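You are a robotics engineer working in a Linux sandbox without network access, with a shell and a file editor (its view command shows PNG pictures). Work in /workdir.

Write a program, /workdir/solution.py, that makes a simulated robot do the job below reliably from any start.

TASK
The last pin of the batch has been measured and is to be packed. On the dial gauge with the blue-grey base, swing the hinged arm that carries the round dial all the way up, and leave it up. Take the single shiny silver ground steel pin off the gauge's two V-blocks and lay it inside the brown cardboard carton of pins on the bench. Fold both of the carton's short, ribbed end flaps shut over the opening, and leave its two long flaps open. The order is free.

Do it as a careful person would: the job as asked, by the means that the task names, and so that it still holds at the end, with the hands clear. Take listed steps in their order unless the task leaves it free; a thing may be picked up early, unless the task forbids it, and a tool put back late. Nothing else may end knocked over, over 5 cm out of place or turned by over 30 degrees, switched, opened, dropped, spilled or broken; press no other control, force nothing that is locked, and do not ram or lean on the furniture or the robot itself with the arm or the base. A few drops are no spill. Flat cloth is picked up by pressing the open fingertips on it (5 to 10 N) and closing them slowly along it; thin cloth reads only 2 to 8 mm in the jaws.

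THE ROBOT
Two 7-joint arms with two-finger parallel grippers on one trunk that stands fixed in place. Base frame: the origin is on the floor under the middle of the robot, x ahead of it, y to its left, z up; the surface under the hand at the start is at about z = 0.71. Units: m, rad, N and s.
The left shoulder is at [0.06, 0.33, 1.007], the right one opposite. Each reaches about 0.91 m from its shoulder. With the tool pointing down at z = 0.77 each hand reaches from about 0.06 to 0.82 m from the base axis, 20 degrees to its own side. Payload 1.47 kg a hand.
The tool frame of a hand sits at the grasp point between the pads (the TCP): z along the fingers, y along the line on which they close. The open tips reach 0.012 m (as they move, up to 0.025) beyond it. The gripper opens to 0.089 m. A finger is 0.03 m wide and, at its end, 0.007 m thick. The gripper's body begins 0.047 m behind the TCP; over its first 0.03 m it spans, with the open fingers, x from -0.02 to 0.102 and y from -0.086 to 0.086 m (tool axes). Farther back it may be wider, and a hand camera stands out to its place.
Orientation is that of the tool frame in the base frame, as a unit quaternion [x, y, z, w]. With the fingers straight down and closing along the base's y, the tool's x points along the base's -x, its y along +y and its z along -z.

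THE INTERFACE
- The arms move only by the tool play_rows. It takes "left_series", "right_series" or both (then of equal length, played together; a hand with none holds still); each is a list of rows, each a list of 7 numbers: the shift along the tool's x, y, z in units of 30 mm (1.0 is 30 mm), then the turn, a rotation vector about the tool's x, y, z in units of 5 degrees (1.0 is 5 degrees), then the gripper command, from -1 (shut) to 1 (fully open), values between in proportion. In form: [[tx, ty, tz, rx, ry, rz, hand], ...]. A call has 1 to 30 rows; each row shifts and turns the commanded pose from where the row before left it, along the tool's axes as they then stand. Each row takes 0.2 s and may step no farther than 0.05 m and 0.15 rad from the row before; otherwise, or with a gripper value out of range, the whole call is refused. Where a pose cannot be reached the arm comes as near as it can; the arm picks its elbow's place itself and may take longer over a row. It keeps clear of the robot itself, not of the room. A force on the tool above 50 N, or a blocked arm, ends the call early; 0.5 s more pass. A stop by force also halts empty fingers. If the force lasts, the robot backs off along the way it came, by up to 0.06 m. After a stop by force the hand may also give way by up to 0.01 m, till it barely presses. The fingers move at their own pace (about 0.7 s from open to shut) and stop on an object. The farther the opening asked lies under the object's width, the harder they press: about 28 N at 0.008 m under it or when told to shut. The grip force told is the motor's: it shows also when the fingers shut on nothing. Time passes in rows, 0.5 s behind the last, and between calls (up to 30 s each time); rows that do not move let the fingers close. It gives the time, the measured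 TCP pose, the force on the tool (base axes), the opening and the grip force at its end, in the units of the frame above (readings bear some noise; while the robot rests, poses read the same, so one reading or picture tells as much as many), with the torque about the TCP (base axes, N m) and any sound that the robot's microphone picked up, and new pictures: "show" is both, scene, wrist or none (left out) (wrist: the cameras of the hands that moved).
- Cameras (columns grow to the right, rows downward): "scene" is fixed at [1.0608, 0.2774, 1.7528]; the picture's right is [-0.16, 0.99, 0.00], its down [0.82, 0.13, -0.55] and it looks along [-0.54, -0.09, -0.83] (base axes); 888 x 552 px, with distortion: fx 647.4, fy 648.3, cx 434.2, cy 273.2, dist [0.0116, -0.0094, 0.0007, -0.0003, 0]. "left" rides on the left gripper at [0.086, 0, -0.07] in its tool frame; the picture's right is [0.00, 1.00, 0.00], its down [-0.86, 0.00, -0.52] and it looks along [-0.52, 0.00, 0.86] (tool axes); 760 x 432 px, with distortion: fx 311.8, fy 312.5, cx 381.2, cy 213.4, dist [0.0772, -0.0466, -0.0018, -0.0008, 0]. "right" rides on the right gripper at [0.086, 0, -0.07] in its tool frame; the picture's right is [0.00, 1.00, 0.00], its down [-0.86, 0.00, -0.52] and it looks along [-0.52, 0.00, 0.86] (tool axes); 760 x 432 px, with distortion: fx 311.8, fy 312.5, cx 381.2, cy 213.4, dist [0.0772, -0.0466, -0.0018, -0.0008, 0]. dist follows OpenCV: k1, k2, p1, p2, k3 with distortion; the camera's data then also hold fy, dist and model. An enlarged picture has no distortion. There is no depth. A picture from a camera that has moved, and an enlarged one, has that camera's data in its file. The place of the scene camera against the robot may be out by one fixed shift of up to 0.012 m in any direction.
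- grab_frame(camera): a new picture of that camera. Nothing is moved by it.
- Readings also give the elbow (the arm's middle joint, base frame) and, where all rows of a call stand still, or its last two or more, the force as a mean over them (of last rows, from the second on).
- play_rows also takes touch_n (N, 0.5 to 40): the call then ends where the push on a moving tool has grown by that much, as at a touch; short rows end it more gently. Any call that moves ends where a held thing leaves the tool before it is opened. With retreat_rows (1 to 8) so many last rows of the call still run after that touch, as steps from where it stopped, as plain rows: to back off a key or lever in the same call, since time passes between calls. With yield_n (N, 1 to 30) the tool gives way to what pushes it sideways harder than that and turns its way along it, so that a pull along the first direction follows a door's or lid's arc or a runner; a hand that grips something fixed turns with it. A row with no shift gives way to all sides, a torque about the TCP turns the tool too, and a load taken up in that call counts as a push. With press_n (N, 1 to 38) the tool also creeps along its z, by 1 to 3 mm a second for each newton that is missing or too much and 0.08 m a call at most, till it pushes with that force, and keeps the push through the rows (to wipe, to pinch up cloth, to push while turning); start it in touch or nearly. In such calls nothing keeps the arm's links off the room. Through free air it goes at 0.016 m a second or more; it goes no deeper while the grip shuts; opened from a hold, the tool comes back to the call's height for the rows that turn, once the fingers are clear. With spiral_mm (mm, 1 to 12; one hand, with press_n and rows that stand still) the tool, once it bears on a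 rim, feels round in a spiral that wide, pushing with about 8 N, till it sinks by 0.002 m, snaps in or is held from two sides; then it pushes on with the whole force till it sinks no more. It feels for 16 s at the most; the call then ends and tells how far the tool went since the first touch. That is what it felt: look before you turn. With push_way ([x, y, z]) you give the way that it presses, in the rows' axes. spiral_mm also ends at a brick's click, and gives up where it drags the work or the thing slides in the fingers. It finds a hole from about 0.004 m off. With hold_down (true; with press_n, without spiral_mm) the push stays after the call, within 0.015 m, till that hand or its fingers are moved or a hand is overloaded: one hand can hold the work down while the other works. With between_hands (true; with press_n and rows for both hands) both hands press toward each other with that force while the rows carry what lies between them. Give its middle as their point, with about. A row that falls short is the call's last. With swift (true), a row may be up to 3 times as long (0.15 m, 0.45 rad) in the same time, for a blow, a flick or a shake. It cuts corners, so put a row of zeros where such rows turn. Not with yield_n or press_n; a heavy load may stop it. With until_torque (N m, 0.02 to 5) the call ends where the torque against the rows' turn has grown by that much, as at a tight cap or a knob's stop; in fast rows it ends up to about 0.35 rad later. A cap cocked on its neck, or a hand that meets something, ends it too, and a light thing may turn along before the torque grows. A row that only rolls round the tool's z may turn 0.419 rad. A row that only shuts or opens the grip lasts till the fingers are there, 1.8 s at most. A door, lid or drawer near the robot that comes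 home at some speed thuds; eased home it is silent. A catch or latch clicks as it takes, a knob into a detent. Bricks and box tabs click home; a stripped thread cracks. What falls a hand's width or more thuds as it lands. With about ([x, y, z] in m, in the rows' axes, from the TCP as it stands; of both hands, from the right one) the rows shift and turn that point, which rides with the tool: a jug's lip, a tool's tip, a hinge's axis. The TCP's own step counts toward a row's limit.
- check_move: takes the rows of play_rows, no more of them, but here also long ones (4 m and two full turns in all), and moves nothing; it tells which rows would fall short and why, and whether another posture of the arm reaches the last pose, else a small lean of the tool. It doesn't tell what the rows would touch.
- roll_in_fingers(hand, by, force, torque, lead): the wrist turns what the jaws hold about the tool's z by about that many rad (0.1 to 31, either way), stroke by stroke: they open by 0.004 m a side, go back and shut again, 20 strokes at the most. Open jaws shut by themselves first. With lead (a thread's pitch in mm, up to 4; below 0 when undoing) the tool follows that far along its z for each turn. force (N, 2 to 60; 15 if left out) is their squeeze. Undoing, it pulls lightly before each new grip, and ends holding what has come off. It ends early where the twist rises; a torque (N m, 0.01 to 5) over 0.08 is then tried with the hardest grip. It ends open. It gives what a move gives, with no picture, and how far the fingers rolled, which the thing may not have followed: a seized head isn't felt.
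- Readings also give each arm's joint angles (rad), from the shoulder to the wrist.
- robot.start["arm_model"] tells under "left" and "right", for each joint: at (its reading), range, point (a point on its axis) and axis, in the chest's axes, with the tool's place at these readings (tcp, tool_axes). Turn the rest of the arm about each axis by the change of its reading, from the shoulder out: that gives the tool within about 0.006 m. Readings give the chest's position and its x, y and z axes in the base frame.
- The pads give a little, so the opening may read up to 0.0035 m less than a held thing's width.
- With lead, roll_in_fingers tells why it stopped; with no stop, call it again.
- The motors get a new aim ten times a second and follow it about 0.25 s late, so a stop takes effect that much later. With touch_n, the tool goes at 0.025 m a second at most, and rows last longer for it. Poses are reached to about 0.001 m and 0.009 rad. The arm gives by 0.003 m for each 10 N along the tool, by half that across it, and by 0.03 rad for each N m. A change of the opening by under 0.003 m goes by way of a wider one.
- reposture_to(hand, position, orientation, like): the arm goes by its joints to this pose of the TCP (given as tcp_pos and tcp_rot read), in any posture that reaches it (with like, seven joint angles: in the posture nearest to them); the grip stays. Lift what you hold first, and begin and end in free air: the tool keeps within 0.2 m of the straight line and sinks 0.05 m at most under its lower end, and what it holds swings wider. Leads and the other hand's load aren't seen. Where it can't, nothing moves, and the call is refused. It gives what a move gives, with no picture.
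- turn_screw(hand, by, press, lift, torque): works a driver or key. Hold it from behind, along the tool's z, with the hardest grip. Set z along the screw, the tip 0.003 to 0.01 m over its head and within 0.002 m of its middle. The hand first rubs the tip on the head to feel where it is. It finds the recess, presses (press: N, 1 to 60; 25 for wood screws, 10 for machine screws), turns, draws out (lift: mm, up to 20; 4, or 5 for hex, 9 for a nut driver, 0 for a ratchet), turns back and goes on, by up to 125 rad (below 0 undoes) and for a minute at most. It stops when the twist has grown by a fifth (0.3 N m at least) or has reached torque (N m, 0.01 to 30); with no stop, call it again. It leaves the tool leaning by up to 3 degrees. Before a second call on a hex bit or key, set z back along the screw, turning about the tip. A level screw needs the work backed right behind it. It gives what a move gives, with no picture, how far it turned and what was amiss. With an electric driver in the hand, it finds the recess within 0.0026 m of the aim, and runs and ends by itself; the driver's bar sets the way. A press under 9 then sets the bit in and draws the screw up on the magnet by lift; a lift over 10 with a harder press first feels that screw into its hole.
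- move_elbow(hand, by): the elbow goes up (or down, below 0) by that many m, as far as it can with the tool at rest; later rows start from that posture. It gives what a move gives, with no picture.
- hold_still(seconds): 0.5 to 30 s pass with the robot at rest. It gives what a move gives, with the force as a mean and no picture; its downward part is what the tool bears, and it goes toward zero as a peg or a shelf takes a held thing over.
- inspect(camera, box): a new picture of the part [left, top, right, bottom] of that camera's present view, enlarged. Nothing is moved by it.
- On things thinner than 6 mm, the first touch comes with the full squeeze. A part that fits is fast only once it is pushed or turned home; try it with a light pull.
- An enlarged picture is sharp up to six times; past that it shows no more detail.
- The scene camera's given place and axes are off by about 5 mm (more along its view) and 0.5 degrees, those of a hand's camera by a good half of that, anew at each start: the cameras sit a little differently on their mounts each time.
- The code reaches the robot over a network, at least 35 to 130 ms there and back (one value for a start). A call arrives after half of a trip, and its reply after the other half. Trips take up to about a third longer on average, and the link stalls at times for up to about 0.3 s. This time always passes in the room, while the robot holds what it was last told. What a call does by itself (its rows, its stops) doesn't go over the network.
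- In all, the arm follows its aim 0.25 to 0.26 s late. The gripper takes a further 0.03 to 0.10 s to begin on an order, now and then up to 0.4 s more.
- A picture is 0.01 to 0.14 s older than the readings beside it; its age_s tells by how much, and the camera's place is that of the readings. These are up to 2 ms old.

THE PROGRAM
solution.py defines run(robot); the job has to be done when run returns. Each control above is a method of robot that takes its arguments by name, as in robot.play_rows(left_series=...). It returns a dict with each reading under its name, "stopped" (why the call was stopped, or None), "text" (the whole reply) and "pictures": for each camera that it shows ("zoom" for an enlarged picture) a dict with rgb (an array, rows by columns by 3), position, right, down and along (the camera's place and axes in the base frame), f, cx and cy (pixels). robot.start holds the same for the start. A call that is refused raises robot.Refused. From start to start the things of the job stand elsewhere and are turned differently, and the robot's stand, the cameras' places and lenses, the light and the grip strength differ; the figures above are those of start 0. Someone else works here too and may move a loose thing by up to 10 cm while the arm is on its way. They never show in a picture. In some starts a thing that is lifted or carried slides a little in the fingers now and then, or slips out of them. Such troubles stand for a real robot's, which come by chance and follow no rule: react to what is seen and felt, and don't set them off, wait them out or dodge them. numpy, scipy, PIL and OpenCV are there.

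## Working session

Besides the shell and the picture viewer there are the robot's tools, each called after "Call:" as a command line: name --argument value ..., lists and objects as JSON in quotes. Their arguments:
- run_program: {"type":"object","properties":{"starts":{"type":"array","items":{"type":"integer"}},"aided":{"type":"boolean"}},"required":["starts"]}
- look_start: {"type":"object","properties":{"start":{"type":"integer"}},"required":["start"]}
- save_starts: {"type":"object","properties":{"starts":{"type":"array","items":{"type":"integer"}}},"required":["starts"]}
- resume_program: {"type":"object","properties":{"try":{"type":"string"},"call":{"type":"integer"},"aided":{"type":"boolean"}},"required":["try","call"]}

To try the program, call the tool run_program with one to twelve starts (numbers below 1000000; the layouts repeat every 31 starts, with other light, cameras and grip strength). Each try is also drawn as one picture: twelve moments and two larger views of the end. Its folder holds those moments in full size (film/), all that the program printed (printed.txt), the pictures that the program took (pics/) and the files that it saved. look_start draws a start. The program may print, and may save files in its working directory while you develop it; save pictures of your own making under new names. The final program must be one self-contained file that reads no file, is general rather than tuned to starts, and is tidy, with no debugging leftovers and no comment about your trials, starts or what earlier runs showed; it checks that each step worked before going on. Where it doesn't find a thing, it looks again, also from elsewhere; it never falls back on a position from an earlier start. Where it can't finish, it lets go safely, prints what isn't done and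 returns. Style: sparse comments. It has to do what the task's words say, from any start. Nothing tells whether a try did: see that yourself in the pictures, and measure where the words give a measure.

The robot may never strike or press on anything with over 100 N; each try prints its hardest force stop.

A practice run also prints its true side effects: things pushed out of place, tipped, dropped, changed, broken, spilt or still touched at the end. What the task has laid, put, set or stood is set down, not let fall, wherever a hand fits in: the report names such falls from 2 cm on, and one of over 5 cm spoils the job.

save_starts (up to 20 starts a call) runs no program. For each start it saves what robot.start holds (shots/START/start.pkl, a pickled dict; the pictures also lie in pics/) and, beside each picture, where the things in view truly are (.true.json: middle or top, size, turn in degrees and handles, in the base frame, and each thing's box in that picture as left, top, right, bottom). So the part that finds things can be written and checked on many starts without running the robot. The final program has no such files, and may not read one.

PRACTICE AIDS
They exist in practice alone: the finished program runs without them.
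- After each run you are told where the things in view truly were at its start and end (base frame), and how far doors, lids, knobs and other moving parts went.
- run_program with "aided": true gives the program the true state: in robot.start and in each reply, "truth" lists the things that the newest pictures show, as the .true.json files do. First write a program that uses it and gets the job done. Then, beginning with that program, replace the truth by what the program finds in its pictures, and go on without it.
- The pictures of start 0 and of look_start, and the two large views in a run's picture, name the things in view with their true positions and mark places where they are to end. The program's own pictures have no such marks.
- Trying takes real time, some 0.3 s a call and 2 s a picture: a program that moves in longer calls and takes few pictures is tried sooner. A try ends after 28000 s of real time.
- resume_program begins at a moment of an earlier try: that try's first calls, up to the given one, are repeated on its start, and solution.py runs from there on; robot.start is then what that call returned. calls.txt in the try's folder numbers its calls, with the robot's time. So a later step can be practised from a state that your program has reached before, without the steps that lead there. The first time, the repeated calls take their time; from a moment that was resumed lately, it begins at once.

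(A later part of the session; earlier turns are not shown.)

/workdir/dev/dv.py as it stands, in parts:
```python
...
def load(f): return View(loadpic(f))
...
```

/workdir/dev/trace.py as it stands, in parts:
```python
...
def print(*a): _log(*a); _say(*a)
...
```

View /workdir/pics/final_212.png

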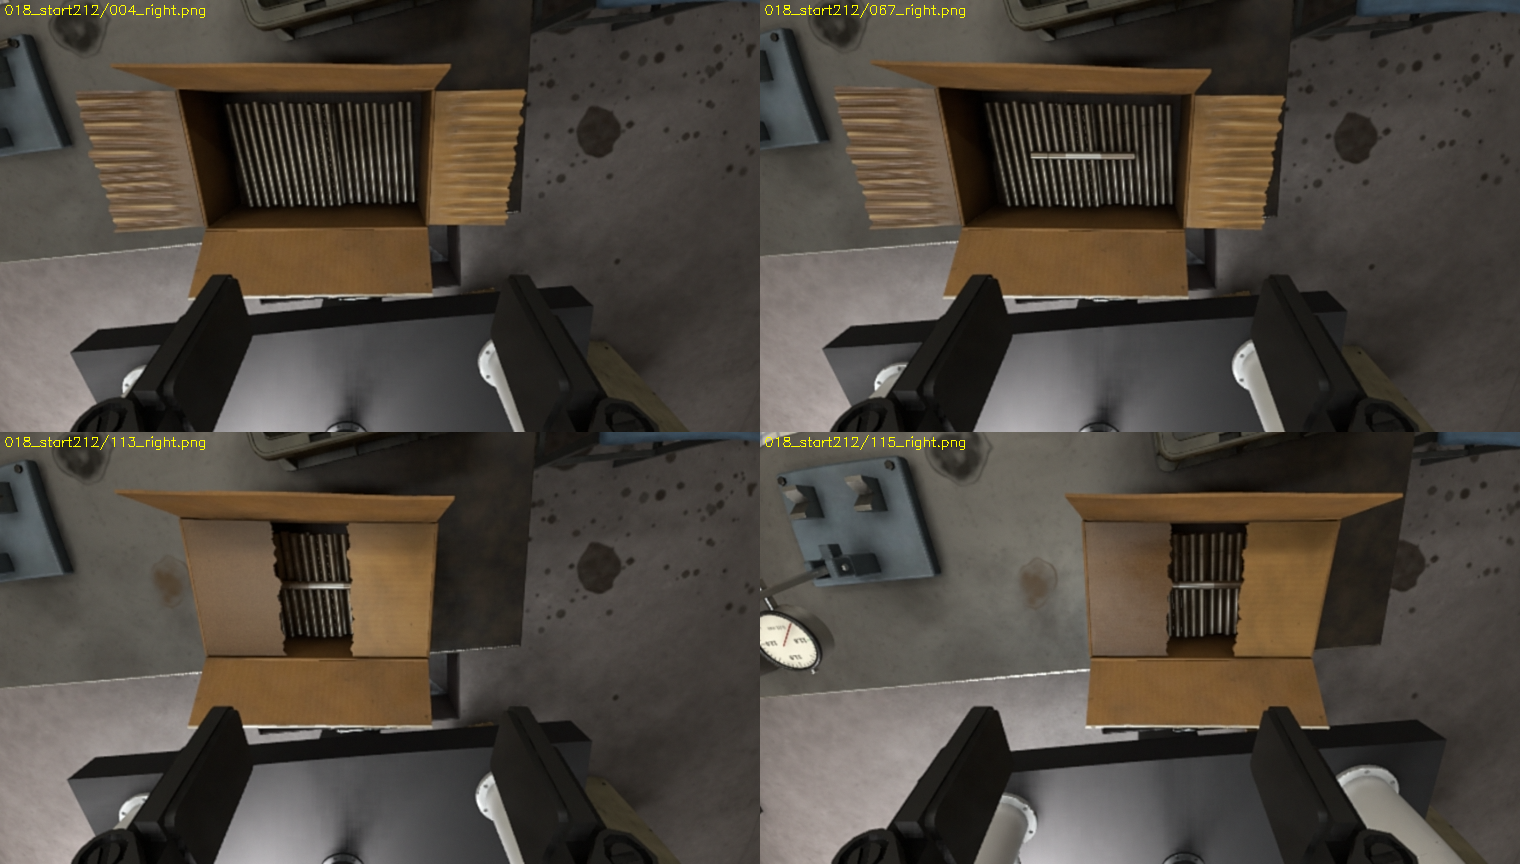

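View /workdir/pics/final_crate.png

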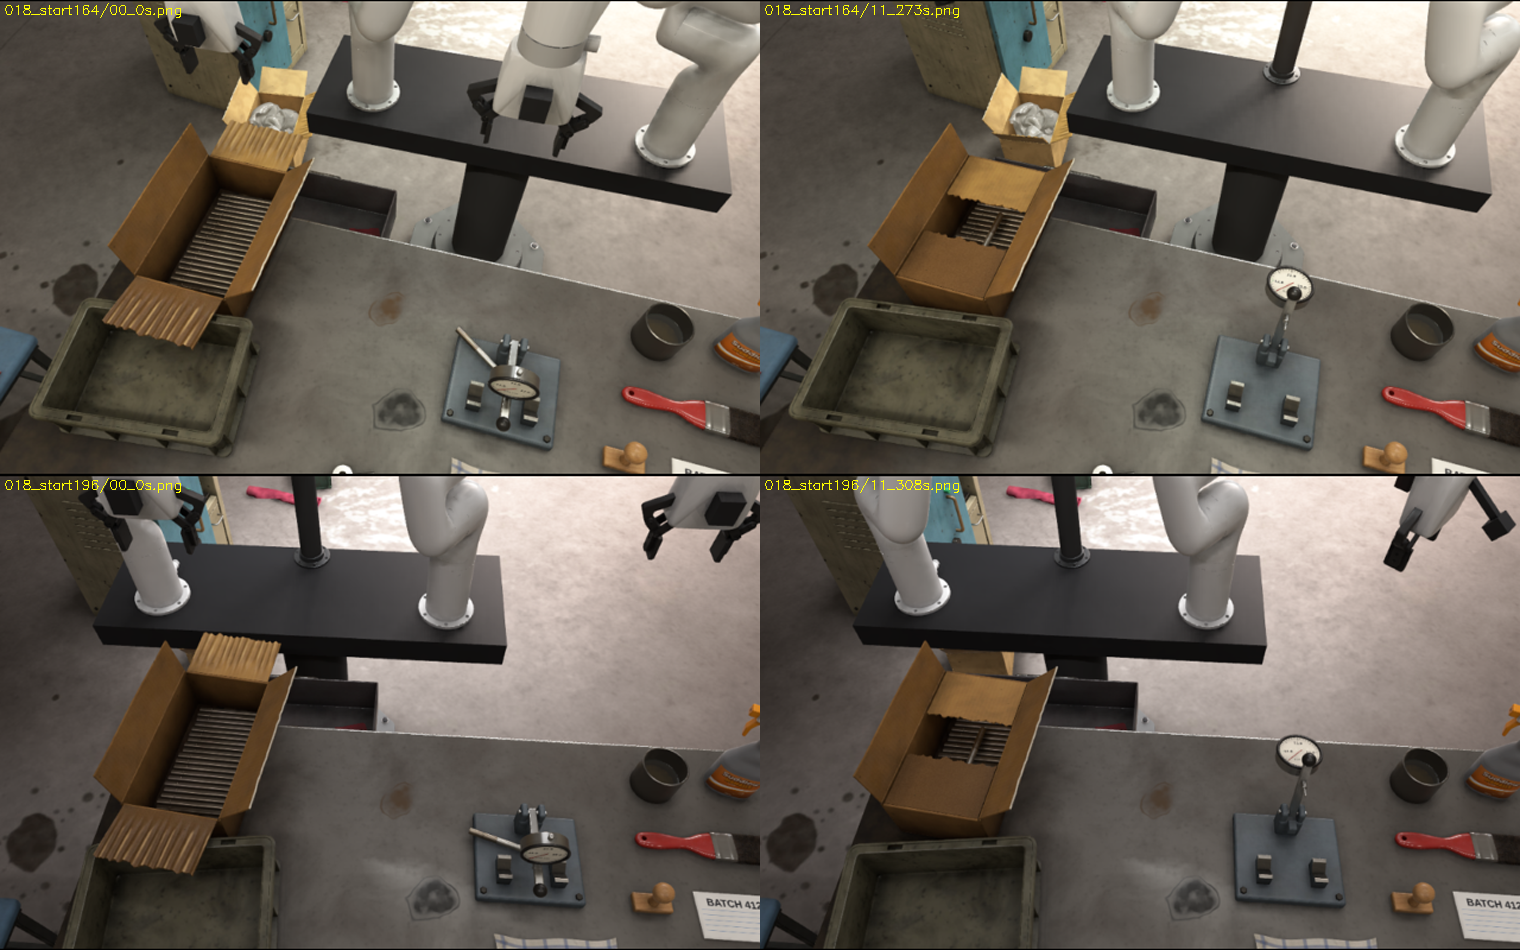

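```bash
cd /workdir && cat > dev/crate_shift.py <<'E'
import cv2,glob,json,numpy as np
for s,pts in ((164,[(40,405),(220,440),(245,315),(135,410)]),(196,[(265,372),(80,420),(255,440)])):
    a,b=(cv2.imread(glob.glob(f'runs/018_start{s}/film/{k}_*')[0],0) for k in('00','11'))
    cam=json.load(open(f'runs/018_start{s}/pics/000_scene.json'))
    k=a.shape[1]/760; f=cam['f']*a.shape[1]/888
    for x,y in pts:
        x,y=int(x*k),int(y*k); r=16; m=22
        t=a[y-r:y+r,x-r:x+r]; y0,x0=max(y-r-m,0),max(x-r-m,0)
        res=cv2.matchTemplate(b[y0:y+r+m,x0:x+r+m],t,cv2.TM_CCOEFF_NORMED); _,q,_,(u,v)=cv2.minMaxLoc(res)
        d=np.array([u+x0-(x-r),v+y0-(y-r)]); ray=np.array(cam['along'])+np.array(cam['right'])*(x-a.shape[1]/2)/f+np.array(cam['down'])*(y-a.shape[0]/2)/f
        depth=(0.81-cam['position'][2])/ray[2]
        print(s,(x,y),'px',d,'match %.2f'%q,'~%.0f mm'%(1000*np.linalg.norm(d)*depth/f))
E
python dev/crate_shift.py; md5sum solution.py runs/018_start212/solution.py
```

```text
164 (33, 341) px [0 0] match 1.00 ~0 mm
164 (185, 370) px [0 0] match 1.00 ~0 mm
164 (206, 265) px [0 0] match 0.99 ~0 mm
164 (113, 345) px [0 0] match 1.00 ~0 mm
196 (223, 313) px [1 0] match 0.98 ~2 mm
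196 (67, 353) px [ 3 -8] match 0.94 ~15 mm
196 (214, 370) px [1 0] match 0.96 ~2 mm
86429db984da4ddef270741e98fa1f54  solution.py
86429db984da4ddef270741e98fa1f54  runs/018_start212/solution.py
```

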